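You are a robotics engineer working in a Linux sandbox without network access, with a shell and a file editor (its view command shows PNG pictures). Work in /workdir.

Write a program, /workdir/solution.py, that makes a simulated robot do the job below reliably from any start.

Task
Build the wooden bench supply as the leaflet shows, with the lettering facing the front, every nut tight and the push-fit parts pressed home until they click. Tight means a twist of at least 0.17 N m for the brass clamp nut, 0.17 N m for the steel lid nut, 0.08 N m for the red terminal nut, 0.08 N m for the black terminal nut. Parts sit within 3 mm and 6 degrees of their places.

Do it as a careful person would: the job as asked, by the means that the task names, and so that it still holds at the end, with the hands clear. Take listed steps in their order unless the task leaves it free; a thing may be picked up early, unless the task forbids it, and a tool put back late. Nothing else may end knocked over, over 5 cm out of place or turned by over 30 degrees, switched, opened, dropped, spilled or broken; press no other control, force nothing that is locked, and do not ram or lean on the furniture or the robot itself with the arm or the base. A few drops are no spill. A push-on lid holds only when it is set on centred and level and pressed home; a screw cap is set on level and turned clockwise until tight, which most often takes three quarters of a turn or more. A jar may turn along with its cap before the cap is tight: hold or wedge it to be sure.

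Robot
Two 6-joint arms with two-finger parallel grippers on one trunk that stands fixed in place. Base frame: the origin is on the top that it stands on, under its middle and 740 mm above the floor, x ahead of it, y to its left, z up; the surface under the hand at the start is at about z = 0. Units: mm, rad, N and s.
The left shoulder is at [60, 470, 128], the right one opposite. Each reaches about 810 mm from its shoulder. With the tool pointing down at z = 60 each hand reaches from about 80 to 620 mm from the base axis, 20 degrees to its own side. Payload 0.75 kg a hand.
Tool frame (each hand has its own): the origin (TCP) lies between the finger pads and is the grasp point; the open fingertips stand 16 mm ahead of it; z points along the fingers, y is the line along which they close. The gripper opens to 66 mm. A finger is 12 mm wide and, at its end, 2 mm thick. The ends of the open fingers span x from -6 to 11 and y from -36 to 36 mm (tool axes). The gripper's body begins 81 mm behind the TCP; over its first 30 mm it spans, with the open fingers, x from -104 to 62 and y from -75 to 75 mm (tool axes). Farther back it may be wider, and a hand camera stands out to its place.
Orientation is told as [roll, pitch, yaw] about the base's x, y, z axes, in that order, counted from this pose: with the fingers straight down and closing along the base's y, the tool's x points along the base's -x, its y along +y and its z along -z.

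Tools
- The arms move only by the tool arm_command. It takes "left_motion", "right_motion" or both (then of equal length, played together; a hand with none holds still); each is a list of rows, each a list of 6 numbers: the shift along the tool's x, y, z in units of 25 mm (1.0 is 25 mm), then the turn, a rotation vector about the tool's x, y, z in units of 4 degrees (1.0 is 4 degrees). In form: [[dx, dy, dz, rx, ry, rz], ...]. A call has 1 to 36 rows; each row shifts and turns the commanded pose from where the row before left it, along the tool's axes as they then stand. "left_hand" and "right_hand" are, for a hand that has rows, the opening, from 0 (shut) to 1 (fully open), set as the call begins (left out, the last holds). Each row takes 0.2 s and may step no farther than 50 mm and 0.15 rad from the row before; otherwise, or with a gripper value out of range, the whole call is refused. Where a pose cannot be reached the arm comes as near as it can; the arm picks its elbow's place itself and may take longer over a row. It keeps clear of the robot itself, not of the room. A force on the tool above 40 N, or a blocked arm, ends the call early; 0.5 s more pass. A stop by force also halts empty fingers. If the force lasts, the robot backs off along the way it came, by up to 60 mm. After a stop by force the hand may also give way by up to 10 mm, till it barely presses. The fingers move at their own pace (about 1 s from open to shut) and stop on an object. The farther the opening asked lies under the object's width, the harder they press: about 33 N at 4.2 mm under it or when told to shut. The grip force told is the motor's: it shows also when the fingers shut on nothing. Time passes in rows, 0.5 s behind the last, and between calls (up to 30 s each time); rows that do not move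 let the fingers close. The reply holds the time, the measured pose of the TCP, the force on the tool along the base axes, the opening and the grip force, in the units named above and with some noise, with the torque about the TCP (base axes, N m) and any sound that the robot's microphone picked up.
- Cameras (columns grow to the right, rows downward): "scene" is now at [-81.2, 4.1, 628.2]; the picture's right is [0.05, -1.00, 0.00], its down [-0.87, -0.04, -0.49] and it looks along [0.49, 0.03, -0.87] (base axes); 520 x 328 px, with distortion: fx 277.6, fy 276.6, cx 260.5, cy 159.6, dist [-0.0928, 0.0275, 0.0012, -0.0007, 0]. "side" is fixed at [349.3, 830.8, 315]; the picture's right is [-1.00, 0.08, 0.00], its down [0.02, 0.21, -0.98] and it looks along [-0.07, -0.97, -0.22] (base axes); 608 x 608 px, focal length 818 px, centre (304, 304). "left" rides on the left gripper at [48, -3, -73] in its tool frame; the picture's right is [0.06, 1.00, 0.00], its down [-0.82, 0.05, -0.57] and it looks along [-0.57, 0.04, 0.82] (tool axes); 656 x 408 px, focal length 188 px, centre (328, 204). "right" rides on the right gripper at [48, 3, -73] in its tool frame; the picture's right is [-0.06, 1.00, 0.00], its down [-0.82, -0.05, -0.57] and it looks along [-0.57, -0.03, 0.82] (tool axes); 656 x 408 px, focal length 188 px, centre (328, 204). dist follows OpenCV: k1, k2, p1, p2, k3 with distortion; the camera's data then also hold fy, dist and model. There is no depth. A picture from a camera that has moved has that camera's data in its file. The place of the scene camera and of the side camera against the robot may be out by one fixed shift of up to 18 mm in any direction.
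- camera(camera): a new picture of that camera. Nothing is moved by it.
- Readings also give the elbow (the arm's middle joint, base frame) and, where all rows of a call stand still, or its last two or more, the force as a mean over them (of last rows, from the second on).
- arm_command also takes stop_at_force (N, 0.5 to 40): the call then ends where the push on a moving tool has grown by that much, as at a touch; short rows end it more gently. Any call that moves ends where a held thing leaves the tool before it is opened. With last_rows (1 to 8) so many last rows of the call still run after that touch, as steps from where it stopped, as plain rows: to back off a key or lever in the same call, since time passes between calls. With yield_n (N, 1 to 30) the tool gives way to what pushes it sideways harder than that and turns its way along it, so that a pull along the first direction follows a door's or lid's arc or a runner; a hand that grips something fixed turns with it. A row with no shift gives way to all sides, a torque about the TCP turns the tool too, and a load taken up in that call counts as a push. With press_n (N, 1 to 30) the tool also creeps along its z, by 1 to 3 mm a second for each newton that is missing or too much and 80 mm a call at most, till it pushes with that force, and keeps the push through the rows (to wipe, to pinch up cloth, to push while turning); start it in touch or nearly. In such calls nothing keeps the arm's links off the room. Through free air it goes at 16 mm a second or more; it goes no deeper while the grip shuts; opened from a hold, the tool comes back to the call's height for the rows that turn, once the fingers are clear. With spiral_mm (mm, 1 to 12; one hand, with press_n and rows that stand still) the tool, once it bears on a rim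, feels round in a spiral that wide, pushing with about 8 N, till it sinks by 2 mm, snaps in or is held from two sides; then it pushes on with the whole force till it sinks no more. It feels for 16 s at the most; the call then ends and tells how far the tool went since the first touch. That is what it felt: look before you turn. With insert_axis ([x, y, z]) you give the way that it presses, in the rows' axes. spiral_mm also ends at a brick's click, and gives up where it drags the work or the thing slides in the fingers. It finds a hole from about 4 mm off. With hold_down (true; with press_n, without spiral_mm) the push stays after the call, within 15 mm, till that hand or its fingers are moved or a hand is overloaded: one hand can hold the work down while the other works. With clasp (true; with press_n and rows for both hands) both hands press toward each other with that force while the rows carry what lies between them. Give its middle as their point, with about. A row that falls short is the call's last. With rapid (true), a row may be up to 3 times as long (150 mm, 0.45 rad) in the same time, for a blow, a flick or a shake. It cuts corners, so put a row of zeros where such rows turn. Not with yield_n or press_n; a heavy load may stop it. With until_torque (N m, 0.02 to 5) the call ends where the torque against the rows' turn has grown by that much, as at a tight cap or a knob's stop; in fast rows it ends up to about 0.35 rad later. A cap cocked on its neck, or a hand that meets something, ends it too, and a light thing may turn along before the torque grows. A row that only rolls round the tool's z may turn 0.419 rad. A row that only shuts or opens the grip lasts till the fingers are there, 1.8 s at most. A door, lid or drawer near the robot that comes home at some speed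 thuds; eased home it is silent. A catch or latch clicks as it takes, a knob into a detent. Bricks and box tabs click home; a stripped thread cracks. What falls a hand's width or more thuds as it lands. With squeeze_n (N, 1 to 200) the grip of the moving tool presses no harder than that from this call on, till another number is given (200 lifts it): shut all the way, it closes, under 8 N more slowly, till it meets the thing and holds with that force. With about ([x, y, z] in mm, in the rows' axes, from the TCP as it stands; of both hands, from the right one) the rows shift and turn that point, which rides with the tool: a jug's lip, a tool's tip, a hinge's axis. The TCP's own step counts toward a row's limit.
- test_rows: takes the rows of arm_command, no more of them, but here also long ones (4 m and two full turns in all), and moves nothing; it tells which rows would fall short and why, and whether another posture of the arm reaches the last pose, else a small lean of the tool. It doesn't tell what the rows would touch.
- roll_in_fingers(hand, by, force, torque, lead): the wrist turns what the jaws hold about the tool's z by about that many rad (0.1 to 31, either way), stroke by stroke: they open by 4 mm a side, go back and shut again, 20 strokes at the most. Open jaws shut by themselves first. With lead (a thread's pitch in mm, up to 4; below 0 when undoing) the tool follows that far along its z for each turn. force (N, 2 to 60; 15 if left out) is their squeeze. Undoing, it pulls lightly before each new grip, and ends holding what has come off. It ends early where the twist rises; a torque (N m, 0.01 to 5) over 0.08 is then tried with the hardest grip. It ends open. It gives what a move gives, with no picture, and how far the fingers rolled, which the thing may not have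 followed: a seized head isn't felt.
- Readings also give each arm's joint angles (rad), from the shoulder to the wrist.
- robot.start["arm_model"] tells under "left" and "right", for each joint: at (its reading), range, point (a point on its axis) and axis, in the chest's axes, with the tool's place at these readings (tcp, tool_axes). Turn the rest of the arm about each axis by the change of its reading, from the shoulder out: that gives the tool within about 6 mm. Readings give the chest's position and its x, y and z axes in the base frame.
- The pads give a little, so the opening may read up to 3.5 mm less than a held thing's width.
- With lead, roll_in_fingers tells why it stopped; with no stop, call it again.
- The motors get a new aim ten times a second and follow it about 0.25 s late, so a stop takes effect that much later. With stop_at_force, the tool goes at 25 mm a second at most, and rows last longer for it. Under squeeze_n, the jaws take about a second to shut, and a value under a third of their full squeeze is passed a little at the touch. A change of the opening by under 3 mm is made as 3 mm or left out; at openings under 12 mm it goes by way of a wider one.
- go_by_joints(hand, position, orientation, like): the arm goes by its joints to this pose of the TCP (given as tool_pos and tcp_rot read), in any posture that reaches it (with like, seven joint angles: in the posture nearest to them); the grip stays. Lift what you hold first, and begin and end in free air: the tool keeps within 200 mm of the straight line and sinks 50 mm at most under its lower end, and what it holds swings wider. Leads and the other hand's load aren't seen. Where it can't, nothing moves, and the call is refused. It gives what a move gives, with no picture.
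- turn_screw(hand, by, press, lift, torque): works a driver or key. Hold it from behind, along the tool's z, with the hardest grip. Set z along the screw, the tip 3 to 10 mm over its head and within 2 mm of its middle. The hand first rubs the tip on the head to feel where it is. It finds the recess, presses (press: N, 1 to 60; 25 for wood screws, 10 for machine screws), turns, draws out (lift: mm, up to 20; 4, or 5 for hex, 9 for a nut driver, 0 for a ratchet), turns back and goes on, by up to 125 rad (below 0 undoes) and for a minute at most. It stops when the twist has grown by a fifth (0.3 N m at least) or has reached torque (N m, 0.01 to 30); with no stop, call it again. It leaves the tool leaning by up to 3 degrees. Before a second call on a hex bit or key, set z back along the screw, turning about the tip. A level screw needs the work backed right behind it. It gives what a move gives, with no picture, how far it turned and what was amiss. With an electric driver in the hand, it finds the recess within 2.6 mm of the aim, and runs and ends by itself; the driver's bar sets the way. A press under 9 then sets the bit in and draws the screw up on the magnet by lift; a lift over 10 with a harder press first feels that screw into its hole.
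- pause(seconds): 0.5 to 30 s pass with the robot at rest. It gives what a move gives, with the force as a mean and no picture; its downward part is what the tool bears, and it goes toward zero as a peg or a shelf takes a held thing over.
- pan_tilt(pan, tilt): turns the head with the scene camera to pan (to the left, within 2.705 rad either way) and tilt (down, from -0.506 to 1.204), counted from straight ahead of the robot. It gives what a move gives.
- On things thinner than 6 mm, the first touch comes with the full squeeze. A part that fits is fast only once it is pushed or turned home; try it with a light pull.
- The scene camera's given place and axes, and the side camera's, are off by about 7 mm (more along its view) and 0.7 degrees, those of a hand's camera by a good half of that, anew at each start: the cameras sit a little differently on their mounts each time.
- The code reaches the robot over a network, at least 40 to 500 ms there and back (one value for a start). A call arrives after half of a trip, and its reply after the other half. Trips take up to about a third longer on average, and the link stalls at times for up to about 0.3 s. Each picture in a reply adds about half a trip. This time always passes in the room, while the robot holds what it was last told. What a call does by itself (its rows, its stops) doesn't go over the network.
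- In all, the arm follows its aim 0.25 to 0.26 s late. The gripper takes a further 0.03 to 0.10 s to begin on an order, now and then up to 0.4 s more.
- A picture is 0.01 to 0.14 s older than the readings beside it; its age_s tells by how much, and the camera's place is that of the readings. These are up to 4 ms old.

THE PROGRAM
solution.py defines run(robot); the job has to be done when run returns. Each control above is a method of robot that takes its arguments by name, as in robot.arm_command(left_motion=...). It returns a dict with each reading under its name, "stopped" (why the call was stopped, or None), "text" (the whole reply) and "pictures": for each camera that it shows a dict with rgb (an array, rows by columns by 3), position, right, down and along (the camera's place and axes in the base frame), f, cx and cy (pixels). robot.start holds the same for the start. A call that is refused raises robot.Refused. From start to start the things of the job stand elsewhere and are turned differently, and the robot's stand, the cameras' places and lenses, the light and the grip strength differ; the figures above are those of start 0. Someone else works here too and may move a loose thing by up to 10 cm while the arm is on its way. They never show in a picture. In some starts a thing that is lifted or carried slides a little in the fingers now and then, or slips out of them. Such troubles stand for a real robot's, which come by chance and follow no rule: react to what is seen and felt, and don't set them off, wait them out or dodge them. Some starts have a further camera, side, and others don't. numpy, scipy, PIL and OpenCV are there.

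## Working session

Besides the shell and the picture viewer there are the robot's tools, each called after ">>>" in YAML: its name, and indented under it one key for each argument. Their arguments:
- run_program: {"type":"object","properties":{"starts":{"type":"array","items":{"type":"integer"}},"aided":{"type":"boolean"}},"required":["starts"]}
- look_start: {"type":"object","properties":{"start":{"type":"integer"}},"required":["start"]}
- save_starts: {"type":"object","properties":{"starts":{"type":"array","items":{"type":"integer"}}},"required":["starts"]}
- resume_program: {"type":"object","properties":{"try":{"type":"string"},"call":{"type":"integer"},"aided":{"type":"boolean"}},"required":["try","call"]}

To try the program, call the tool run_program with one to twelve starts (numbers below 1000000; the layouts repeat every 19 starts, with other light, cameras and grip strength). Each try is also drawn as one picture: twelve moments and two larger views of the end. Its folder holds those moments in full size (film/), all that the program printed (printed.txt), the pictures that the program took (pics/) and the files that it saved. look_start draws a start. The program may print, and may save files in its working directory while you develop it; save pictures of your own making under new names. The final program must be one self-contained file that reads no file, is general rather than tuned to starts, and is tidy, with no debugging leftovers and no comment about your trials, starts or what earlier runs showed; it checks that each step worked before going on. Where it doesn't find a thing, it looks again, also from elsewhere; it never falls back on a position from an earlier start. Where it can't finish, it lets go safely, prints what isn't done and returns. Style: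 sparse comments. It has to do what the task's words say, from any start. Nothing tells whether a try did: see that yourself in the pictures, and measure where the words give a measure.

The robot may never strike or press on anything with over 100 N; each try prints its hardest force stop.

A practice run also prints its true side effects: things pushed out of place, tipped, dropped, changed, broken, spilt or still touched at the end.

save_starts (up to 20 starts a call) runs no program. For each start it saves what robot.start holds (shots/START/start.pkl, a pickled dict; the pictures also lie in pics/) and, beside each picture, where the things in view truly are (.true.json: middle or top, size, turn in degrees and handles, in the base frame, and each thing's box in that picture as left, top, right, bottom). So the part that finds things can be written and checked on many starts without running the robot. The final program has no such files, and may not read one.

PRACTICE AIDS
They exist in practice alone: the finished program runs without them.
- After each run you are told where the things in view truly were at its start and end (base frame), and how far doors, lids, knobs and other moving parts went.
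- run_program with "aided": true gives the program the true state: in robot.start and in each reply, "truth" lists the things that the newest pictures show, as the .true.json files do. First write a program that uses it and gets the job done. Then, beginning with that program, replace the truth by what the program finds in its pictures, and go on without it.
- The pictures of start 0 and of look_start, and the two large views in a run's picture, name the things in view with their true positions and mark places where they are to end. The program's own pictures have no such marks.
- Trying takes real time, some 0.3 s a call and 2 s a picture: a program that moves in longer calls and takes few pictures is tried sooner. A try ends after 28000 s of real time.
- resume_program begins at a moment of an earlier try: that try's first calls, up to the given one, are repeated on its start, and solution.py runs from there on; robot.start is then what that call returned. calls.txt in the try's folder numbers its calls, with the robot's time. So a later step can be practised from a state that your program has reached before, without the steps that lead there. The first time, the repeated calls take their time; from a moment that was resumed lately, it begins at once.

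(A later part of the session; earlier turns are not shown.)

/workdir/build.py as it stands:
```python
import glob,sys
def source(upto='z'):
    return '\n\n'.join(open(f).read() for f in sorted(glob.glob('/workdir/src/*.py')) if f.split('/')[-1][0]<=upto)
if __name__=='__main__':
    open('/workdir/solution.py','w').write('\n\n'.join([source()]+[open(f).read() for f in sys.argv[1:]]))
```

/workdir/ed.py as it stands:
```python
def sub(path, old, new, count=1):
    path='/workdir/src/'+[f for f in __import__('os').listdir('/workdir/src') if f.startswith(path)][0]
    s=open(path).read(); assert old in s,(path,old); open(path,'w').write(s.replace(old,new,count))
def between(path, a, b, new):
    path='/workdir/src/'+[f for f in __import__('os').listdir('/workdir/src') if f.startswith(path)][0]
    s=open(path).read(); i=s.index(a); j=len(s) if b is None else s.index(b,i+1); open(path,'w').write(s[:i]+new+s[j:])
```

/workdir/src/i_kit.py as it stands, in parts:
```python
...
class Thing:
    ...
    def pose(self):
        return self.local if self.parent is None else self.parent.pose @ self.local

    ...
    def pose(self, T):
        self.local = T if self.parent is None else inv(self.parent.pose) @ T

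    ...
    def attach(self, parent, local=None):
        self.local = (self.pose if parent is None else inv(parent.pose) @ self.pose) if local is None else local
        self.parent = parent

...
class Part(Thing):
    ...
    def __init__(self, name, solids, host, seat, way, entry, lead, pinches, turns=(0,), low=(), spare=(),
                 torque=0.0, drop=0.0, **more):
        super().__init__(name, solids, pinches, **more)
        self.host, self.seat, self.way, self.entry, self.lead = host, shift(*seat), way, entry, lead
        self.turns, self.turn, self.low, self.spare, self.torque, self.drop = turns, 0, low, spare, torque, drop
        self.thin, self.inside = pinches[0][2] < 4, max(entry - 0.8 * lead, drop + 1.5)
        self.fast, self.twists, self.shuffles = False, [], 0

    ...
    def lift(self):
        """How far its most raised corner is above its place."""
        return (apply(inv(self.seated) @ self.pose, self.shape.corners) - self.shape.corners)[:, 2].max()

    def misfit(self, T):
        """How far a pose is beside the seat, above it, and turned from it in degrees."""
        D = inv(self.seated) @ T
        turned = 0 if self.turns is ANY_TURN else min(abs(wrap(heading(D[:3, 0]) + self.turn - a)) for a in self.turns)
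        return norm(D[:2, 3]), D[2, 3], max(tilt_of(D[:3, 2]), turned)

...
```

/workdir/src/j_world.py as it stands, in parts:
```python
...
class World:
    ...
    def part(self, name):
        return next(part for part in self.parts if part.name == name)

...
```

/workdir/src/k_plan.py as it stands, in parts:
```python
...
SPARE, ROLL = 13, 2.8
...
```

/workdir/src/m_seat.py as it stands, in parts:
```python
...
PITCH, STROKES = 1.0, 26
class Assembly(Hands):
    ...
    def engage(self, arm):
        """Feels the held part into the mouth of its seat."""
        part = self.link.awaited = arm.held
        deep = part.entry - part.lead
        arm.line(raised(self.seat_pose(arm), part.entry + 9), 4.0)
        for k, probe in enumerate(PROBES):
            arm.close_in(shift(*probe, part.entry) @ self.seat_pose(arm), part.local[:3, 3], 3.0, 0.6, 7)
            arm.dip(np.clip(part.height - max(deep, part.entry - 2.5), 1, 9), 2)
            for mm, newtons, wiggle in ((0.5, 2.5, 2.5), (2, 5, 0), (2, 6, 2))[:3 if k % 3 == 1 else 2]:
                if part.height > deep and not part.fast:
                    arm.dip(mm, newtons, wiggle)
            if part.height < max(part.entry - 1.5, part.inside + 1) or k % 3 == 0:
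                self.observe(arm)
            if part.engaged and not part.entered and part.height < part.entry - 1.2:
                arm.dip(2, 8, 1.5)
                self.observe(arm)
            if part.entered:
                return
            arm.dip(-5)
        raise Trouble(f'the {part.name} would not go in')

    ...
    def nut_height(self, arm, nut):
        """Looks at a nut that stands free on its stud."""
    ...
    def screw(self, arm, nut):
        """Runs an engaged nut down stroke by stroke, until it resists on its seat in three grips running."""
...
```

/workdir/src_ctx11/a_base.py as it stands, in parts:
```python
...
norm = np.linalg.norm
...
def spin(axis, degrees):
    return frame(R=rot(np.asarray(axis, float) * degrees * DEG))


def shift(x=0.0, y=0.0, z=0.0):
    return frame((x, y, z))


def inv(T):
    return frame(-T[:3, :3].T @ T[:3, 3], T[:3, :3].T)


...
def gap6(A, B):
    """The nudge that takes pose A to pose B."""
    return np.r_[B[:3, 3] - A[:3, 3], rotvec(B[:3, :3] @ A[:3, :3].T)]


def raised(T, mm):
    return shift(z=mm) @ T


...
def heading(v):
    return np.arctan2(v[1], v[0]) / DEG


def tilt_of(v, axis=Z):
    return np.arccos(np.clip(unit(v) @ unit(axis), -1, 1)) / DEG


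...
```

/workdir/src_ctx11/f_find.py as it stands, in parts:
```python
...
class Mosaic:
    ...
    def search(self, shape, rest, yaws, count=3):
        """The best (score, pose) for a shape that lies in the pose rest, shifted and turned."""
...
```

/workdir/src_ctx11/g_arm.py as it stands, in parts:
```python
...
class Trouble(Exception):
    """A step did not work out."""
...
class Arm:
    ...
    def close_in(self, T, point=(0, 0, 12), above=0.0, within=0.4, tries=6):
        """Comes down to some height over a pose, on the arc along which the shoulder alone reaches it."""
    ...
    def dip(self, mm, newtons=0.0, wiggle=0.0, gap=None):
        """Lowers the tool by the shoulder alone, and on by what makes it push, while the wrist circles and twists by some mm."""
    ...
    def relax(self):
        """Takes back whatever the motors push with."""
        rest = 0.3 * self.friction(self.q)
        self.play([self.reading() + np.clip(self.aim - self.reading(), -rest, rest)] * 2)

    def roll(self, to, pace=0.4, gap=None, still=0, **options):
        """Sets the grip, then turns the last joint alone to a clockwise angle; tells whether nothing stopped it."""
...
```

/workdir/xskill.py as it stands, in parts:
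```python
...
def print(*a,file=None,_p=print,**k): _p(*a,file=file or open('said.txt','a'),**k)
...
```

```bash
cd /workdir; cp -r src src_ctx12; sed -n '/def screw/,$p' src_ctx11/m_seat.py; python3 tq6.py 040 170 | head -60
```

```text
    def screw(self, arm, nut):
        """Runs an engaged nut down stroke by stroke, until it resists on its seat again and again."""
        height, grip, halted = nut.height, arm.hold, False
        askew = gap6(inv(grip.pose), nut.local)
        centred = norm(askew[:2]) < 1.3 and tilt_of(nut.pose[:3, 2], -arm.pose[:3, 2]) < 4
        for k in range(STROKES):
            start = arm.rolled
            try:
                if k > 2 and height > nut.drop - 0.8 and not halted:
                    arm.dip(0.5, 4, 1.5, gap=0)
                tight = centred and self.stroke(arm, nut, 0 if halted else height)
            finally:
                height -= PITCH * (arm.rolled - start) / (2 * np.pi)
                nut.attach(nut.host, raised(nut.seat, max(height, 0)))
                arm.held = None
            halted, centred, nut.resisted = centred and arm.rolled < ROLL - 0.35, True, tight * (nut.resisted + 1)
            arm.relax()
            if tight:
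                arm.grip(grip.width + 8)
                if nut.resisted > 1 and height < 2.6 or nut.resisted > 2 and height < 4:
                    return arm.lift(30)
            arm.roll(-ROLL, gap=grip.width + 8)
            height = self.nut_height(arm, nut)
            self.regrip(arm, nut, grip)
        raise Trouble(f'the {nut.name} did not come tight')

    def regrip(self, arm, nut, grip):
        T = nut.pose @ grip.pose
        T = T @ spin(Z, heading(T[:3, :3].T @ arm.pose[:3, 0]))
        if norm(gap6(arm.pose @ shift(z=12), T @ shift(z=12))[:3] * (1, 1, 0.5)) > 0.9 or tilt_of(T[:3, 2], arm.pose[:3, 2]) > 2:
            arm.close_in(T, within=0.5, tries=3)
        arm.held = nut
        nut.attach(arm)

    def stroke(self, arm, nut, height):
        """Turns a nut, slowly where it may meet its seat; tells whether it bore its torque with a margin."""
        quick = min(arm.rolled + (height - 1.6) / PITCH * 2 * np.pi, ROLL)
        arm.dip(0.5, 5, gap=0)
        free = arm.roll(max(quick, arm.rolled + 0.1), 0.2, still=2, until_torque=0.12)
        if free and height > 2.1:
            arm.drags.append(arm.twist)
        drag = np.median(arm.drags or [0.11])
        while arm.rolled < ROLL - 0.35 and nut.misfit(nut.pose)[0] < 3:
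            if (not free or arm.twist > drag + 0.07) and self.tighten(arm, nut, drag):
                return True
            free = arm.roll(min(arm.rolled + 1, ROLL), 0.06, until_torque=0.07)
        return False

    @staticmethod
    def tighten(arm, nut, drag):
        """Turns on in small steps while the twist beyond the wrist's own drag is short of the nut's torque."""
        arm.dip(0, 6)
        aim, most = arm.rolled + 0.02, 0.0
        for _ in range(5):
            aim += 0.04
            arm.roll(aim, 0.04, still=3)
            most = max(most, arm.twist - drag)
            if most > 1.2 * nut.torque + 0.05:
                break
        return most > nut.torque
123 bra |h0.8 25L 25 31 19 9 24G 34~1 |h0.2 25L 15 17G 40 |h0.3 30L C-3 7~1 24~2G 14~1G 54
123 ... 4~1G |h-0.2 -18 24~1 12~2 11~2G 19~2 -8~1G 30~2G -41G |h-0.6 C3 T! -9G 35~1 26~1 7~2G 19~1 15~2G -3~3G -47G C145 T! T! T! C-13 C-14 T! T! T! T! T! T! T! T! T! T! T! T! T!
124 bra |h0.5 24L 33 5~1 24~1G 38 |h1.1 28~1 39 |h0.6 20L 5G 29 C-8 37 C-8 42
124 lid |h0.6 21L 23 29 33 30~1 14~2 19~2G |h0.2 20~1 31 33 37~1 28 |h0.2 35L 33 17~2 9G 35 30
124 lid |h1.4 -18GL 34 40 |h1.0 32~1 36~2 12~1 24~2G 23~1G T! 35 33 29~1 13~2G 24~1G |h1.0 21L 17 19G 36 30~1 14~2
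124 red |h1.0 -23L 23 18 23 30 |h0.3 42L |h0.4 40L
125 bra |h1.8 21~1L 30 36 |h0.7 18L 4G 38 |h0.8 7G 36
125 lid |h0.6 -20L 23 33 33 28~1 11~2 18~2G |h0.1 22L 11 9G -21~1 35 |h0.4 24L 20 6 32~1 32~2 9
125 ... 27L 31 29 17 5G 34 27 |h1.5 25L 33~1 13~1 16~2G 15~2G T! 21~7L 0G 32 32~1 17~2 17~1G |h1.5 30~1 33~1 9~2G 26~1 22~2G -3~4G C-3 |h0.8 -22 29 10~2 11~2G -4~7GL C-3 |h3.2 T!
126 bra  |h0.5 35L 12~2G 25~2G -3~2G 9~3G -29 |h0.7 -8~3G |h0.2 -8L 32~1 14~1G 24~1G 27~2G 3~2G 18~2G C-3 T! -28G 43~1 |h0.6 34L C-7 37~1 37~1 C-3 28~1 13~2G 25~2 |h0.4 30 C-4 38
128 bra |h1.0 -31GL 37~1 |h0.7 24L 19G 23G 45 |h0.3 C-3 30L 13~1 22~1G -2~2G -5~2G -42~1G |h-0.1 -20L 36 |h0.5 31L 39 |h0.5 41~1
128 lid ~8GL C22 |h-0.0 -25L 6~2G 16~2G 29~1 T! -15G 30~1 6~2 16~2G 17~1 -10~2G -6~2G -45G C-12 T! -18~9L 21 12 24 36 |h0.7 25L 18 9G 35~1 31~1 12~2 |h1.0 27L 19 15G 32 31~1 14~2
128 lid |h0.2 -16~1L 29 35 38 |h0.2 23L 36~1 |h0.3 24L 30 8~1 11~2G -21~3G |h0.1 -28 34~1 27~1 10~2G 27~2 24~1 44~2 |h0.1 40 |h0.1 39
128 red |h1.4 22~1L 34 |h0.4 42 |h0.0 27L
128 bla |h-0.0 20L 21 34 |h-0.7 25L |h-0.3 21L 19 18 30
129 bra |h2.0 -18~1L 33 37 20 12G 43 |h1.3 25L 14G 34G 45 |h1.5 35L 23~1 12G 39
130 ... |h7.4 |h6.3 |h5.5 |h4.4 |h3.8 |h2.4 |h1.7 18~1L C136 T! T! T! T! T! T! T! T! T! T! T! T! T! T! T! T! T! T! T! T! T!
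131 bra |h1.4 18~1L 30 31 35~1 21~2 20~3G 45G C144 T! 22~6L 10~1G 27 32 29~1 16~3G |h1.6 33 38~1
132 ... |h6.0 |h5.0 |h4.3 |h3.3 |h2.2 |h1.4 -13L 32 36~2 12~2 16~2G 26~1 0~2G -32G C48 T! C-3 C-11 T! C6 T! T! T! T! T! T! C-75 T! T! C28 C5 C-4 C-22 C-8 C-4 T! C-4 T!
136 bra |h1.5 -14GL 33 40 |h0.5 24G C-6 30~1 C-4 31 C-5 24~1 C-4 33~1 |h0.5 C-3 40L
136 lid |h0.1 -9L 32 36 |h0.2 27L 22~1 8 29~1 39~1 |h0.4 44L
136 red |h1.0 27~1L 22 |h0.5 33L |h0.3 31L
136 bla |h1.3 6 6 |h0.6 -19~1L 35 |h-0.0 31L |h0.0 25L
138 bra |h1.6 23L 28 41 |h0.9 26L 18G 26G C-3 25 C-5 27 C-6 41~1 |h0.8 28L C-3 39
138 lid |h1.4 -15~1L 31 31~1 20~2G 20~1G 18~1G T! -34~6L 4~1G 30~1 43 |h1.2 24L 39~1 |h1.0 38
138 lid |h2.1 -19L 32 38 |h2.0 26L 32~2 5~1G 25~1G T! 31~5L 41~1 |h1.1 35~1 37 28~1 17~2G 29~2G
138 red |h0.9 32~1L |h0.2 -9L 37 |h0.0 38L |h0.4 38L
138 bla |h0.4 22~1L 24~1 |h-0.3 40L |h0.0 37L
139 bra |h0.5 28L 27 25~1 16~1G 35 38 15~1 |h0.0 28G C-7 38 C-8 31 C-6 39 |h-0.1 22L 42~1
139 lid |h1.7 -3~1GL 29 31 37 31~1 20~2 27~2G |h1.5 31L 32~1 6~2G 24~2G T! 19~6L 7G 30 38 |h1.5 36 31~2 18~2 25~2G 23~2G
139 lid |h2.0 -13L 32 39 |h1.4 25L 38 |h2.3 18L 36 11~1 12~2G T! 23~3L 36 37 31 28~1 23
139 red |h0.8 -21L 38 |h0.6 37L |h0.2 39L
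139 bla |h0.9 27L 25 |h0.0 37L |h-0.0 40L
```

```bash
cd /workdir; cat tq6.py; cat nt.sh res.sh; for s in 128 138 139 136; do echo == $s; cat runs/040_start$s/sum.txt | cut -c1-150; done
```

```text
import re,glob,sys,numpy as np
for d in sorted(glob.glob('runs/%s*'%sys.argv[1])):
    L=open(d+'/notes.txt').read().split('\n');out=[];cur=[];h=None;tr=None;last=None
    for l in L:
        m=re.search(r'nut at (\S+) (.*)',l)
        if m: cur.append('|h%s'%m.group(1));last=None;continue
        m=re.search(r'roll (\S+) lag \S+ tw (\S+) \[(.*?)\] \[(.*?)\] (\S+)(.*)',l)
        if m:
            r,tw=float(m.group(1)),float(m.group(2));p=np.array(m.group(3).split(),float);g=float(m.group(5))
            if last and abs(r-last[0])<.2 or tw>.17 or 'torque' in m.group(6): cur.append('%d%s%s'%(round(tw*100),'' if not last or np.linalg.norm(p[:2]-last[1][:2])<.8 else '~%.0f'%np.linalg.norm(p[:2]-last[1][:2]),'' if not last or last[2]-g<.4 else 'G')+('L' if not last or abs(r-last[0])>.3 else ''))
            last=(r,p,g);continue
        m=re.search(r'case moved \[(.*?)\]',l)
        if m and cur and abs(float(m.group(1).split()[2]))>2.5: cur.append('C%d'%float(m.group(1).split()[2]))
        if 'TROUBLE' in l and cur: cur.append('T!')
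        if l.startswith('== '):
            if 'nut' in l:
                s=' '.join(cur);s=re.sub(r'(\|h\S+ )+(\|h\S+ )',r'\2',s);print(d[-3:],l.split()[2][:3],s[-int(sys.argv[2]):])
            cur=[]
    if cur: print(d[-3:],'...',' '.join(cur)[-int(sys.argv[2]):])
#!/bin/bash
# nt.sh run from to [filter-out]
awk -v a=$2 -v b=$3 '{if (match($0,/^#[0-9]+/)) n=substr($0,2,RLENGTH-1)+0; if(n>=a&&n<=b) print}' /workdir/runs/*$1/notes.txt | grep -v "${4:-^ck}" | sed 's/  */ /g; s/\[ /[/g; s/-0\. /0 /g; s/\. / /g; s/\.\]/]/g' | cut -c1-120
#!/bin/bash
# res.sh run tag script : resume from a checkpoint
cd /workdir; p=$(ls -d runs/$1* | tail -1); echo /workdir/$p/ck_$2.pkl > resume.txt; python3 build.py xdev.py xskill.py $3
python3 -c "
import pickle;print('$p'[5:],pickle.load(open('$p/ck_$2.pkl','rb'))['n'])"
== 128
#165 transformer  true 0 0 -0 yaw - tilt 0 91s
#179 disc TROUBLE the disc slipped out of the fingers
#241 disc  true -2 -1 -0 yaw - tilt 0 167s fetch2 find1 probe2
#424 brass nut  true 0 0 -0 yaw - tilt 0 524s fetch2 put_down1 stroke12
#470 board  true 1 -0 0 yaw 0 tilt 1 91s
#525 heat sink snap true 1 0 -0 yaw 0 tilt 0 97s
#606 capacitor snap true 0 -0 -0 yaw -3 tilt 0 158s probe2
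#672 back panel  true 0 -1 -0 yaw 0 tilt 0 h60 177s press1
#748 front panel  true -0 -0 -0 yaw 0 tilt 0 h60 247s press1
#787 lid  true 0 -1 0 yaw 0 tilt 0 108s
#929 lid nut TROUBLE the lid nut slipped out of the fingers
#972 lid nut TROUBLE the case was not seen where it had been
#1033 lid nut  true 0 0 -1 yaw - tilt 0 774s fetch2 put_down1 stroke11 find_case1
#1197 lid nut  true -0 1 0 yaw - tilt 0 652s stroke10
#1267 outlet snap true 0 0 1 yaw -180 tilt 0 122s fetch2 put_down1
#1301 voltmeter TROUBLE the voltmeter stood beside its place
#1319 voltmeter snap true -1 0 1 yaw 0 tilt 0 171s probe2
#1402 switch snap true 0 0 -0 yaw 1 tilt 0 129s fetch3 put_down2
#1514 red nut   426s stroke9
#1644 black nut   575s stroke9
#1674 knob snap true 0 -0 1 yaw - tilt 0 66s
== 138
#140 transformer TROUBLE the transformer is not on its seat
#194 transformer  true -1 -0 -0 yaw - tilt 0 168s fetch2 probe2 find1
#235 disc  true 1 -0 -0 yaw - tilt 0 156s
#255 brass nut TROUBLE the brass nut slipped out of the fingers
#384 brass nut  true 1 -0 -0 yaw - tilt 0 401s fetch2 find1 stroke9
#429 board  true -1 0 1 yaw 0 tilt 1 90s
#483 heat sink snap true -0 -1 -0 yaw 0 tilt 0 105s
#545 capacitor snap true -0 -1 -0 yaw -1 tilt 0 133s probe2
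#666 back panel  true -0 -0 -0 yaw 0 tilt 0 h60 400s probe5 press1
#749 front panel  true 0 0 -0 yaw 0 tilt 0 h60 223s press2
#788 lid  true 0 -0 0 yaw 0 tilt 0 65s
#867 lid nut TROUBLE the lid nut slipped out of the fingers
#917 lid nut  true -0 1 0 yaw - tilt 0 402s stroke8
#1030 lid nut TROUBLE the lid nut slipped out of the fingers
#1071 lid nut  true 0 1 0 yaw - tilt 0 464s fetch2 put_down1 stroke8
#1138 outlet snap true -0 0 1 yaw 179 tilt 0 181s fetch2 put_down1 probe2
#1196 voltmeter snap true -1 0 1 yaw 0 tilt 0 129s fetch2 put_down1
#1277 switch snap true -1 -0 -0 yaw 0 tilt 0 164s fetch3 put_down2
#1405 red nut   541s stroke10
#1527 black nut   495s stroke9
#1557 knob snap true -0 -1 1 yaw - tilt 0 57s
== 139
#182 transformer  true 1 -0 -0 yaw - tilt 0 140s probe2
#242 disc  true -0 -1 -0 yaw - tilt 0 127s
#364 brass nut  true 0 0 -0 yaw - tilt 0 413s stroke9
#423 board  true 1 1 0 yaw 0 tilt 2 124s probe2
#474 heat sink snap true 0 0 -0 yaw 0 tilt 0 95s
#526 capacitor snap true 1 -0 -0 yaw 0 tilt 0 99s
#622 back panel  true 0 -1 0 yaw -180 tilt 1 h60 313s press1
#695 front panel TROUBLE the front panel is not on its seat
#771 front panel TROUBLE the front panel did not go home
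#844 front panel  true 0 -0 -0 yaw 0 tilt 0 h60 532s press5 find1
#887 lid  true -0 -0 0 yaw 0 tilt 0 83s
#1009 lid nut TROUBLE the lid nut slipped out of the fingers
#1049 lid nut  true -0 0 -1 yaw - tilt 0 647s fetch2 put_down1 stroke8
#1145 lid nut TROUBLE the lid nut slipped out of the fingers
#1175 lid nut  true -1 1 -1 yaw - tilt 0 495s stroke8
#1231 outlet snap true -0 0 1 yaw 1 tilt 0 132s fetch2 put_down1
#1268 voltmeter snap true -0 -0 1 yaw 1 tilt 0 112s
#1332 switch snap true 0 1 0 yaw 0 tilt 0 143s fetch2 put_down1
#1481 red nut   514s fetch2 put_down1 stroke9
#1603 black nut   553s stroke9
#1633 knob snap true -0 1 1 yaw - tilt 0 51s
== 136
#158 transformer  true -1 -1 -0 yaw - tilt 0 86s
#208 disc  true -0 0 -0 yaw - tilt 0 92s
#350 brass nut  true -0 -1 -0 yaw - tilt 0 406s stroke9
#407 board  true 0 0 0 yaw 0 tilt 1 119s press1
#463 heat sink snap true 0 -1 -0 yaw 0 tilt 0 103s
#520 capacitor snap true -0 0 -0 yaw 0 tilt 0 96s fetch2
#603 back panel  true 0 -0 0 yaw 0 tilt 0 h61 247s probe2 press1
#669 front panel  true -0 0 -0 yaw 0 tilt 0 h60 194s press1
#710 lid  true -0 1 0 yaw 0 tilt 0 73s
#846 lid nut  true -0 0 0 yaw - tilt 0 516s stroke8
#967 lid nut TROUBLE the lid nut slipped out of the fingers
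#1000 lid nut TROUBLE the lid nut slipped out of the fingers
#1027 lid nut TROUBLE the lid nut slipped out of the fingers
#1122 lid nut TROUBLE the lid nut slipped out of the fingers
#1150 lid nut TROUBLE the lid nut slipped out of the fingers
#1188 lid nut TROUBLE the lid nut slipped out of the fingers
#1224 lid nut TROUBLE the lid nut slipped out of the fingers
#1295 outlet snap true -1 1 1 yaw 0 tilt 0 131s fetch4 put_down2 probe2 stroke21
#1369 voltmeter snap true -1 -0 1 yaw 0 tilt 0 176s fetch2 put_down1 probe2
#1446 switch snap true -1 1 0 yaw 1 tilt 0 176s fetch2 put_down1 probe2
#1581 red nut   514s stroke9
#1739 black nut   622s fetch2 put_down1 stroke9
#1771 knob snap true -2 -0 1 yaw - tilt 0 54s
```

```bash
cd /workdir; cat > tq7.py <<'E'
import re,glob,sys,numpy as np
free,tight=[],[]
for d in sorted(glob.glob('runs/%s*'%sys.argv[1])):
    last=None;n=0
    for l in open(d+'/notes.txt'):
        m=re.search(r'roll (\S+) lag (\S+) tw (\S+) \[(.*?)\] \[(.*?)\] (\S+)(.*)',l)
        if m: last=(float(m.group(1)),np.linalg.norm(np.array(m.group(4).split(),float)[:2]))
        if 'nut at' in l and last:
            (free if last[0]>2.6 else tight).append(last[1]);last=None
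for a in(free,tight): print(len(a),np.percentile(a,[50,75,90,95,99,100]).round(1))
E
python3 tq7.py 040; python3 tq7.py 038; ./nt.sh 040_start130 255 300 | grep -v "track\|hold" | tail -32
```

```text
179 [0.9 1.2 1.8 2.1 3.6 3.8]
115 [ 1.8  5.1  9.3 10.  10.8 10.9]
192 [0.7 1.2 1.8 2.1 2.8 3.7]
83 [1.9 3.3 6.6 8.3 9.3 9.8]
#260 roll 2.38 lag 0.005 tw 0.10 [-0.7 -0.7 1.2] [-3 7 5] 22.0 
#261 roll 2.79 lag 0.011 tw 0.11 [-0.6 -0.2 1 ] [-4 6 4] 22.0 
#264 nut at 1.7 [[48.0, 64.0]]
#270 roll -1.95 lag 0.010 tw 0.13 [1.9 0.2 1.3] [1 -3 12] 22.0 
#271 roll -0.95 lag 0.003 tw 0.15 [1.8 -1.5 1 ] [-9 16 8] 22.0 
#272 roll 0.04 lag 0.009 tw 0.10 [0.3 -1.8 0.3] [0 0 13] 22.0 
#273 roll 1.03 lag 0.007 tw 0.18 [-0.7 -0.7 0.2] [0 1 11] 22.0 
#274 roll 2.03 lag 0.003 tw 0.04 [-8 0.6 -0.7] [1 4 4] 19.4 
 ! case moved [90 -15 136] by call 276
#289 find_case done
#289 TROUBLE the case was not seen where it had been
```

```bash
cd /workdir; cat ed.py; cat > t.py <<'E'
from ed import *
s=open('src/m_seat.py').read()
i=s.index('    def screw(self, arm, nut):')
s=s[:i]+'''    def screw(self, arm, nut):
        """Runs an engaged nut down stroke by stroke, until it resists on its seat in several grips running."""
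        height, grip = nut.height, arm.hold
        askew = gap6(inv(grip.pose), nut.local)
        centred = norm(askew[:2]) < 1.3 and tilt_of(nut.pose[:3, 2], -arm.pose[:3, 2]) < 4
        for k in range(STROKES):
            start = arm.rolled
            try:
                if k > 2 and height > nut.drop - 0.8 and not nut.twists:
                    arm.dip(0.5, 4, 1.5, gap=0)
                twist = centred and self.stroke(arm, nut, height)
            finally:
                height -= PITCH * (arm.rolled - start) / (2 * np.pi)
                drift = nut.misfit(nut.pose)[0] if arm.held else 0
                nut.attach(nut.host, raised(nut.seat, max(height, 0)))
                arm.held = None
            centred, nut.twists = True, [*nut.twists, twist] if twist else []
            arm.relax()
            if twist or drift > 2.5:
                arm.grip(grip.width + 8)
                if len(nut.twists) > 1 and max(nut.twists) > (nut.proof if len(nut.twists) < 4 else nut.torque) and height < 4:
                    return arm.lift(30)
            if drift > 2.5:
                self.centre(arm, nut, grip)
            arm.roll(-ROLL, gap=grip.width + 8)
            height = self.centre(arm, nut, grip)
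            arm.held = nut
            nut.attach(arm)
        raise Trouble(f'the {nut.name} did not come tight')

    def centre(self, arm, nut, grip):
        """Brings the open fingers squarely around a nut on its stud; returns the nut's height."""
        height, T = self.nut_height(arm, nut), nut.pose @ grip.pose
        T = T @ spin(Z, heading(T[:3, :3].T @ arm.pose[:3, 0]))
        if norm(gap6(arm.pose @ shift(z=12), T @ shift(z=12))[:3] * (1, 1, 0.5)) > 0.9 or tilt_of(T[:3, 2], arm.pose[:3, 2]) > 2:
            arm.close_in(T, within=0.5, tries=3)
        return height

    def stroke(self, arm, nut, height):
        """Turns a nut, in short steps where it may meet its seat; returns the twist that it bore there, if any."""
        free = not nut.twists
        arm.dip(0.5 * free, free * (5 if height > nut.drop - 1.5 else 2), gap=0)
        if free and height > 2.4:
            free = arm.roll(min(arm.rolled + (height - 2.3) / PITCH * 2 * np.pi, ROLL), 0.2, still=2, until_torque=0.12)
            if free:
                arm.drags.append(arm.twist)
        drag = np.median(arm.drags or [0.11])
        while arm.rolled < ROLL - 0.35 and nut.misfit(nut.pose)[0] < 3.5:
            twist = not free and self.tighten(arm, nut, drag)
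            if twist:
                return twist
            before = nut.middle
            arm.roll(min(arm.rolled + 0.5, ROLL), 0.17, still=2)
            free = arm.twist < drag + 0.05 and norm((nut.middle - before)[:2]) < 1.6
        return 0.0

    @staticmethod
    def tighten(arm, nut, drag):
        """Twists on in small steps, short of where the fingers walk off; returns the most that the nut bore, if it held out."""
        twists = [arm.twist - drag]
        arm.dip(0, 4)
        start = nut.middle
        for k in range(7):
            if max(twists) > nut.proof + 0.02 or norm((nut.middle - start)[:2]) > 1.2 or k > 1 and twists[-1] < max(*twists, 0.09) - 0.05:
                break
            arm.roll(arm.rolled + 0.09, 0.09, still=2)
            twists.append(arm.twist - drag)
        return max(twists) if max(twists) > 0.6 * nut.proof else 0.0
'''
open('src/m_seat.py','w').write(s)
sub('i_kit',"self.thin, self.inside = pinches[0][2] < 4, max(entry - 0.8 * lead, drop + 1.5)\n","self.thin, self.proof = pinches[0][2] < 4, max(1.2 * torque, 0.15)\n        self.inside = max(entry - 0.8 * lead, drop + (3 if entry < drop + 1 else 1.5))\n")
sub('m_seat',"""            if part.entered:
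                return
            arm.dip(-5)""","""            if part.entered and (part.inside < part.entry or part.misfit(part.pose)[0] < 2.2):
                return
            arm.dip(-5)""")
E
python3 t.py; python3 build.py; python3 lint.py
```

```text
def sub(path, old, new, count=1):
    path='/workdir/src/'+[f for f in __import__('os').listdir('/workdir/src') if f.startswith(path)][0]
    s=open(path).read(); assert old in s,(path,old); open(path,'w').write(s.replace(old,new,count))
def between(path, a, b, new):
    path='/workdir/src/'+[f for f in __import__('os').listdir('/workdir/src') if f.startswith(path)][0]
    s=open(path).read(); i=s.index(a); j=len(s) if b is None else s.index(b,i+1); open(path,'w').write(s[:i]+new+s[j:])
undefined []
unused ['run']
long [] lines 2466
```

```bash
cd /workdir; cat > t.py <<'E'
from ed import *
between('m_seat',"        for k in range(7):\n            if max(twists)","        return max(twists) if","""        while len(twists) < 8 and arm.rolled < ROLL and norm((nut.middle - start)[:2]) < 1.2:
            most, idle = max(twists), len(twists) > 2 and twists[-1] < 0.04 and not nut.twists
            if idle or most > nut.proof + 0.02 or most > max(nut.torque, twists[-1] + 0.05):
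                break
            arm.roll(arm.rolled + 0.09, 0.09, still=2)
            twists.append(arm.twist - drag)
""")
E
python3 t.py; cat src/b_kin.py; cat runs/040_start132/sum.txt | cut -c1-120 | head -14; cat runs/040_start126/sum.txt | cut -c1-120; cat runs/040_start126/said.txt | head -3
```

```text
# ---------------------------------------------------------------- arm geometry

SIDE = {'left': -1, 'right': 1}
UPPER, CRANK, FORE, HAND = 305.94, 0.1974, 300.0, 199.8
JOINT_LOW = np.array([-3.05, -1.81, 0.035, -3.05, -1.83, -3.05])
JOINT_HIGH = np.array([3.05, 1.22, 3.10, 3.05, 2.199, 3.05])
OVERSTRETCHED, STRETCHED, FOLDED = 0.43, 0.6, 2.7
ELBOW_OUT = {'left': 150.0, 'right': 25.0}


def shoulder(hand):
    return np.array([60.0, -470.0 * SIDE[hand], 128.0])


def links(hand, q):
    """The frames behind each of the six joints; the last one is the tool's."""
    s = SIDE[hand]
    waist = frame(shoulder(hand), rot(Z * s * q[0]))
    upper = waist @ frame(R=rot(Y * q[1]))
    elbow = upper @ frame(UPPER * np.array([np.sin(CRANK), 0, np.cos(CRANK)]), rot(Y * q[2]))
    fore = elbow @ frame(Z * FORE, rot(Z * s * q[3]))
    wrist = fore @ frame(R=rot(Y * q[4]))
    return waist, upper, elbow, fore, wrist, wrist @ frame(Z * HAND, rot(Z * s * q[5]))


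def forward(hand, q):
    return links(hand, q)[-1]


def joints(hand, T):
    """Joint angles of the elbow-up posture for a tool pose, or None beyond the arm's length."""
    s = SIDE[hand]
    w = T[:3, 3] - HAND * T[:3, 2] - shoulder(hand)
    d = norm(w)
    if not 60 < d < UPPER + FORE - 0.5:
        return None
    turn = np.arctan2(w[1], w[0])
    upper = np.arctan2(np.hypot(w[0], w[1]), w[2]) - np.arccos((UPPER ** 2 + d ** 2 - FORE ** 2) / (2 * UPPER * d))
    fore = upper + np.arccos((d ** 2 - UPPER ** 2 - FORE ** 2) / (2 * UPPER * FORE))
    W = (rot(Z * turn) @ rot(Y * fore)).T @ T[:3, :3]
    return np.array([s * turn, upper - CRANK, fore - upper + CRANK, s * np.arctan2(W[1, 2], W[0, 2]),
                     np.arccos(np.clip(W[2, 2], -1, 1)), s * np.arctan2(W[2, 1], -W[2, 0])])


def elbow_room(hand, q):
    """How much farther the elbow may swing out, toward a wall beside the table."""
    return ELBOW_OUT[hand] + UPPER * np.sin(q[1] + CRANK) * np.sin(q[0])


def post_room(hand, T):
    """How much closer the forearm may come to the camera post."""
    start = shoulder(hand)[:2]
    span = T[:2, 3] - HAND * T[:2, 2] - start
    return norm(start + span * np.clip(-(start @ span) / (span @ span), 0, 1)) - 55


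def base_room(hand, T):
    """How much closer the gripper may come to the arm's own base."""
    tip, body = (apply(T, (0, 0, z)) - shoulder(hand) for z in (0, -100))
    return max(min(norm(tip[:2]) - 135, norm(body[:2]) - 165), body[2] - 90)


def slack(hand, T, stretched=STRETCHED):
    """How far a tool pose is from the arm's limits, in rad; below 0 it is out of reach."""
    q = joints(hand, T)
    if q is None:
        return -1.0
    return min((q - JOINT_LOW).min(), (JOINT_HIGH - q).min(), q[2] - stretched, FOLDED - q[2], q[4] - 0.25, 1.7 - abs(q[3]),
               elbow_room(hand, q) / 100, post_room(hand, T) / 300, base_room(hand, T) / 200)


def jacobian(hand, q):
    """How each joint shifts and turns the tool."""
    frames = links(hand, q)
    axes = np.array([T[:3, k] for T, k in zip(frames, (2, 1, 1, 2, 1, 2))])
    axes[[0, 3, 5]] *= SIDE[hand]
    return np.c_[np.cross(axes, frames[-1][:3, 3] - np.array([T[:3, 3] for T in frames])), axes].T


def tool(p, yaw=0.0, pitch=0.0, roll=0.0):
    """A tool pose counted from fingers down, with the camera on the side away from the yaw."""
    return frame(p, rot(Z * yaw * DEG) @ rot(Y * pitch * DEG) @ rot(X * roll * DEG) @ DOWN)


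def within_reach(hand, T, stretched=STRETCHED):
    """Leans the tool outward or inward about its point until the arm can hold it there."""
    out = unit(np.cross(T[:3, 3] - shoulder(hand), Z))
    for degrees in sorted(range(-58, 60, 2), key=abs):
        leaned = frame(T[:3, 3], rot(out * degrees * DEG) @ T[:3, :3])
        q = joints(hand, leaned)
        if q is not None and q[2] > stretched and q[4] < JOINT_HIGH[4] - 0.03 and elbow_room(hand, q) > 0:
            return leaned
    return T
#166 transformer  true 0 0 -0 yaw - tilt 0 103s
#232 disc TROUBLE no grip was found for the disc
#260 disc TROUBLE no grip was found for the disc
#286 disc TROUBLE no grip was found for the disc
#294 disc TROUBLE no grip was found for the disc
#302 disc TROUBLE no grip was found for the disc
#310 disc TROUBLE no grip was found for the disc
#318 disc TROUBLE no grip was found for the disc
#432 brass nut TROUBLE the case was not seen where it had been
#455 brass nut TROUBLE the left arm was stopped on its way
#470 brass nut TROUBLE the brass nut slipped out of the fingers
#527 brass nut TROUBLE the brass nut was not found
#585 brass nut TROUBLE no grip was found for the brass nut
#600 brass nut TROUBLE no grip was found for the brass nut
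#166 transformer  true 0 -0 -0 yaw - tilt 0 120s
#267 disc TROUBLE the disc slipped out of the fingers
#299 disc TROUBLE no grip was found for the disc
#333 disc TROUBLE no grip was found for the disc
#368 disc TROUBLE no grip was found for the disc
#407 disc TROUBLE no grip was found for the disc
#422 disc TROUBLE no grip was found for the disc
#436 disc TROUBLE no grip was found for the disc
#574 brass nut TROUBLE the brass nut slipped out of the fingers
#626 brass nut  true 0 -1 -0 yaw - tilt 0 527s fetch2 probe7 find6 stroke13
#684 board  true 0 -0 0 yaw -1 tilt 1 108s
#727 heat sink TROUBLE the heat sink was not found
#774 heat sink TROUBLE the heat sink was not found
#840 heat sink TROUBLE no grip was found for the heat sink
#854 heat sink TROUBLE no grip was found for the heat sink
#868 heat sink TROUBLE no grip was found for the heat sink
#882 heat sink TROUBLE no grip was found for the heat sink
#896 heat sink TROUBLE no grip was found for the heat sink
#902 capacitor TROUBLE no grip was found for the capacitor
#921 capacitor TROUBLE no grip was found for the capacitor
#935 capacitor TROUBLE no grip was found for the capacitor
#949 capacitor TROUBLE no grip was found for the capacitor
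#963 capacitor TROUBLE no grip was found for the capacitor
#977 capacitor TROUBLE no grip was found for the capacitor
#991 capacitor TROUBLE no grip was found for the capacitor
missing ['heat sink'] {'left': 150.0, 'right': np.float64(28.0)}
   ! case moved [-17. -19.  -6.] by call 116
While fitting the disc: the disc slipped out of the fingers.
```

```bash
cd /workdir; cat off.py pic.py sk.py plan_all.py; ls runs/040_start132 | head -40; ls runs/040_start132/pics | head -5
```

```text
import pickle,os,sys
from build import source
exec(source()+open('/workdir/xdev.py').read())
class Dummy:
    Refused=RuntimeError
    start=pickle.load(open('/workdir/shots/0/start.pkl','rb'))
def offline(path): return load_job(Job(Dummy()),pickle.load(open(path,'rb')))
import glob,sys,cv2,numpy as np,re
def pics(run):
    d=glob.glob(f'/workdir/runs/*{run}')[0]
    C=[int(l.split()[0]) for l in open(d+'/calls.txt') if l.strip().endswith('camera')]
    P=sorted((int(re.search(r'/(\d+)_',f[len(d):]).group(1)),f) for f in glob.glob(d+'/pics/*.png'));P=[f for n,f in P if n>0]
    return dict(zip(C,P)),len(C),len(P)
if __name__=='__main__':
    I=[]
    for a in sys.argv[1:]:
        run,n=a.split(':');M,c,p=pics(run);k=min(M,key=lambda k:abs(k-int(n)));print(run,k,M[k][-16:],c,p);I.append(cv2.resize(cv2.imread(M[k]),(656,408)))
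    I+=[0*I[0]]*(len(I)%2);cv2.imwrite('v/a.png',np.vstack([np.hstack(I[k:k+2]) for k in range(0,len(I),2)]))
import sys;from data import *
def frames(run,ns):
    out=[]
    for n in ns:
        f=glob.glob(f'runs/*{run}/k/{int(n):04d}_*')[-1];d=pickle.load(open(f,'rb'));out.append(cv2.imdecode(d['views'][-1]['png'],1)[::-1,::-1,::-1])
    return out
if __name__=='__main__':
    from mont import mont
    mont(frames(sys.argv[1],sys.argv[2:]),2,'v/a.png',.9)
from data import *
import sys,types
exec(open('xdev.py').read())
class A:
    def __init__(s,h): s.hand=h
def world(st):
    W=World();tr={}
    for f in sorted(glob.glob(f'shots/{st}/pics/*.true.json')):
        for t in json.load(open(f))['things']: tr[(t['name'],tuple(t['centre']))]=t
    tr=list(tr.values());W.case.pose=tpose([t for t in tr if 'case' in t['name']][0]);W.case_start=W.case.pose;from_truth(types.SimpleNamespace(world=W),tr);return W
if __name__=='__main__':
  for st in map(int,sys.argv[1:]):
    W=world(st);ELBOW_OUT['right']=25 if W.case.pose[1,3]>10 else 75 if W.case.pose[1,3]>-40 else 125;P=Planner(W,[A(h) for h in SIDE]);out=[];t0=time.time()
    m=P.case_move();out.append('strain %.0f'%P.strain(W.case.pose))
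    if m: out.append('-> %.0f %s'%(P.strain(m[2]),g6(W.case.pose,m[2])[[0,1,5]].round()));W.case.pose=m[2]
    for p in W.parts:
        if p.local is None: 
            if 'nut' not in p.name or 'lid' in p.name: out.append(p.name+':?')
        else:
            s=''
            for k in range(4):
                c,b=P.direct(p)
                if b: s+='%s%.0f'%(b[0].hand[0],c);break
                if p.low:
                    c,b=0,P.handover(p)
                    if b: s+='H%s%.0f'%(b[0].hand[0],c);break
                c,b=P.closer(p) if p.rests else (0,None)
                if not b: s+='FAIL';break
                s+='%s%s%.0f'%('U' if tilt_of(b[2][:3,2])<30 else 'S',b[0].hand[0],c);p.pose=b[2]
            out.append(p.name[:4]+':'+s)
        p.attach(p.host,p.seat);p.done=True
    print(st,' '.join(out),'%.0fs'%(time.time()-t0),flush=True)
calls.txt
ck_done0.pkl
ck_held0.pkl
ck_held2.pkl
ck_held3.pkl
ck_prep.pkl
film
film.png
k
log.txt
notes.txt
o
pics
printed.txt
rec.pkl
said.txt
solution.py
sum.txt
000_left.json
000_left.png
000_right.json
000_right.png
000_scene.json
```

```bash
cd /workdir; ./nt.sh 040_start132 166 235 | head -30; ./nt.sh 040_start126 166 300 | grep -v "dip\|close_in" | head -50; python3 pic.py 040_start132:172 040_start132:228 040_start126:295 040_start126:835
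```

```text
#166 track case 0.41 n1079 [-2 0.8 -0.8 -0.5 0.5 0.4]
#166 inspect 0.17 [-1.4 0.5 1.6 -0.9 1.4 0 ] true 0 0 -0 yaw - tilt 0
== #166 transformer true 0 0 -0 yaw - tilt 0 103s
#171 track case 0.53 n938 [0 0.8 0.6 0.6 -0.4 0.5]
#187 track case 0.54 n408 [0.4 -0.2 -0.3 0.1 -0.2 0 ]
#192 measure board True 0.63 [0 0.3 0.8 0.1 0.7 0 ]
#206 hold 0.67 [-0.5 0.1 0.1 0.1 -0.5 1.2] 15.0
#206 fetch board left True lean 1 [-1.2 0.1 -0.1 0.1 -0.8 1.2]
#208 hold 0.64 [0 0 0 0.3 -0.1 0 ] 15.0
#212 close_in(3) [-245.4 -142 -18.2 0.3 0.1 -167.4]
#213 dip 5.0 2 [-245.4 -142.1 -18.3] [-3 8 24] 
#216 put_down done
#221 measure disc False -0.23 [0 0 0 0 0 0]
#221 fetch disc left False lean 1 
#232 find done
#232 TROUBLE no grip was found for the disc
#166 track case 0.49 n1265 [-1.1 1.8 0.1 0.3 -0.1 0.4]
#166 inspect 0.22 [0.7 0 1.1 0.7 -0.4 0 ] true 0 -0 -0 yaw - tilt 0
== #166 transformer true 0 -0 -0 yaw - tilt 0 120s
#171 track case 0.52 n1090 [-1.3 -0.3 -0.9 -0.4 0.2 -0.1]
 ! case moved [0 -3 1] by call 181
#186 track case 0.45 n509 [-0.1 -0.8 0.2 -0.6 -0.5 -0.2]
#191 measure disc True 0.65 [-0.6 0.2 -1.5 1.9 -2.6 0 ]
#200 hold 0.64 [-0.4 -0.2 -0.6 0.2 0.4 0 ] 42.5
#200 fetch disc left True lean 0 [-0.4 -0.2 -1.5 0.2 0.5 0 ]
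#202 hold 0.70 [0.4 0 -0.7 0 0.7 0 ] 42.5
#202 track case 0.56 n611 [1.4 -1.1 2.7 -0.8 0.3 -0.1]
#204 hold 0.67 [0.2 0 -0.2 0 0.8 0 ] 42.5
#204 track case 0.56 n1200 [0.1 0 0 0 0 0 ]
#206 hold 0.63 [0.1 -0.1 -0.2 0.2 -0.1 0 ] 42.5
#206 track case 0.48 n1392 [-0.7 0.5 -0.4 0 0 0.1]
#206 presented [-1 2.5 30.3 -0.1 -0.4 0.2] true 2 3 28 yaw - tilt 2
#214 hold 0.07 [0 0 0 0 0 -0] 40.5
#214 track case 0.62 n844 [-0.2 0 -0.1 0 -0.1 0 ]
 seen [2.8 1.4 13.3 0.6 0.1 -0.4] true 7 2 11 yaw - tilt 27
#224 hold 0.08 [0 0 0 0 0.1 0 ] 40.5
#224 track case 0.57 n831 [0.3 0.1 0.2 0 -0.1 0 ]
 seen [6.1 5.1 9.9 1 -1 -0.9] true 12 4 9 yaw - tilt 28
#232 hold 0.07 [0 0 0 0 0 -0] 40.5
#232 track case 0.59 n861 [-0.2 0 -0.1 0 0 0 ]
 seen [1.8 3 12.2 0.3 -0.9 -0.4] true 7 4 11 yaw - tilt 28
#234 hold 0.07 [0 0 0 0 0 0] 40.2
#234 track case 0.58 n826 [0 0.1 0.1 0 0 0 ]
 seen [6 4.7 8.6 0.5 -1.4 -0.7] true 12 4 9 yaw - tilt 27
#244 hold 0.07 [0 0 0 0 0.1 0 ] 40.2
#244 track case 0.63 n845 [0 -0.1 0 0 0 0 ]
 seen [0.9 -0.2 12.1 0.2 -0.7 -0.3] true 6 2 12 yaw - tilt 28
#246 hold 0.07 [0 0 0 0 0 0] 40.0
#246 track case 0.60 n854 [0 -0.1 -0.1 0 0 0 ]
 seen [4.2 2.2 9.9 0.6 -1.1 -0.3] true 9 2 10 yaw - tilt 28
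#254 hold 0.06 [0 0 0 0 0 0] 40.0
#254 track case 0.60 n879 [0 0.3 0.1 0 0 0 ]
 seen [6.6 -1.3 9.7 -0.1 -0.3 -0.4] true 9 -3 10 yaw - tilt 28
#266 hold 0.06 [0 0 0 0 0 0] 40.0
#266 track case 0.61 n865 [0 -0.2 -0.1 0 0 0 ]
 seen [3.4 -1.1 11 -0.2 0.4 -0.3] true 7 -0 11 yaw - tilt 29
#267 TROUBLE the disc slipped out of the fingers
#281 find done
#286 track case 0.49 n1075 [-1.1 -0.1 -0.8 0 0.1 0 ]
#299 track case 0.52 n448 [6.5 -2.2 1 -0.4 -0.4 5.5]
#299 TROUBLE no grip was found for the disc
040_start132 171 ics/200_left.png 223 223
040_start132 228 ics/262_left.png 223 223
040_start126 299 ics/341_left.png 264 264
040_start126 840 ics/902_left.png 264 264
```

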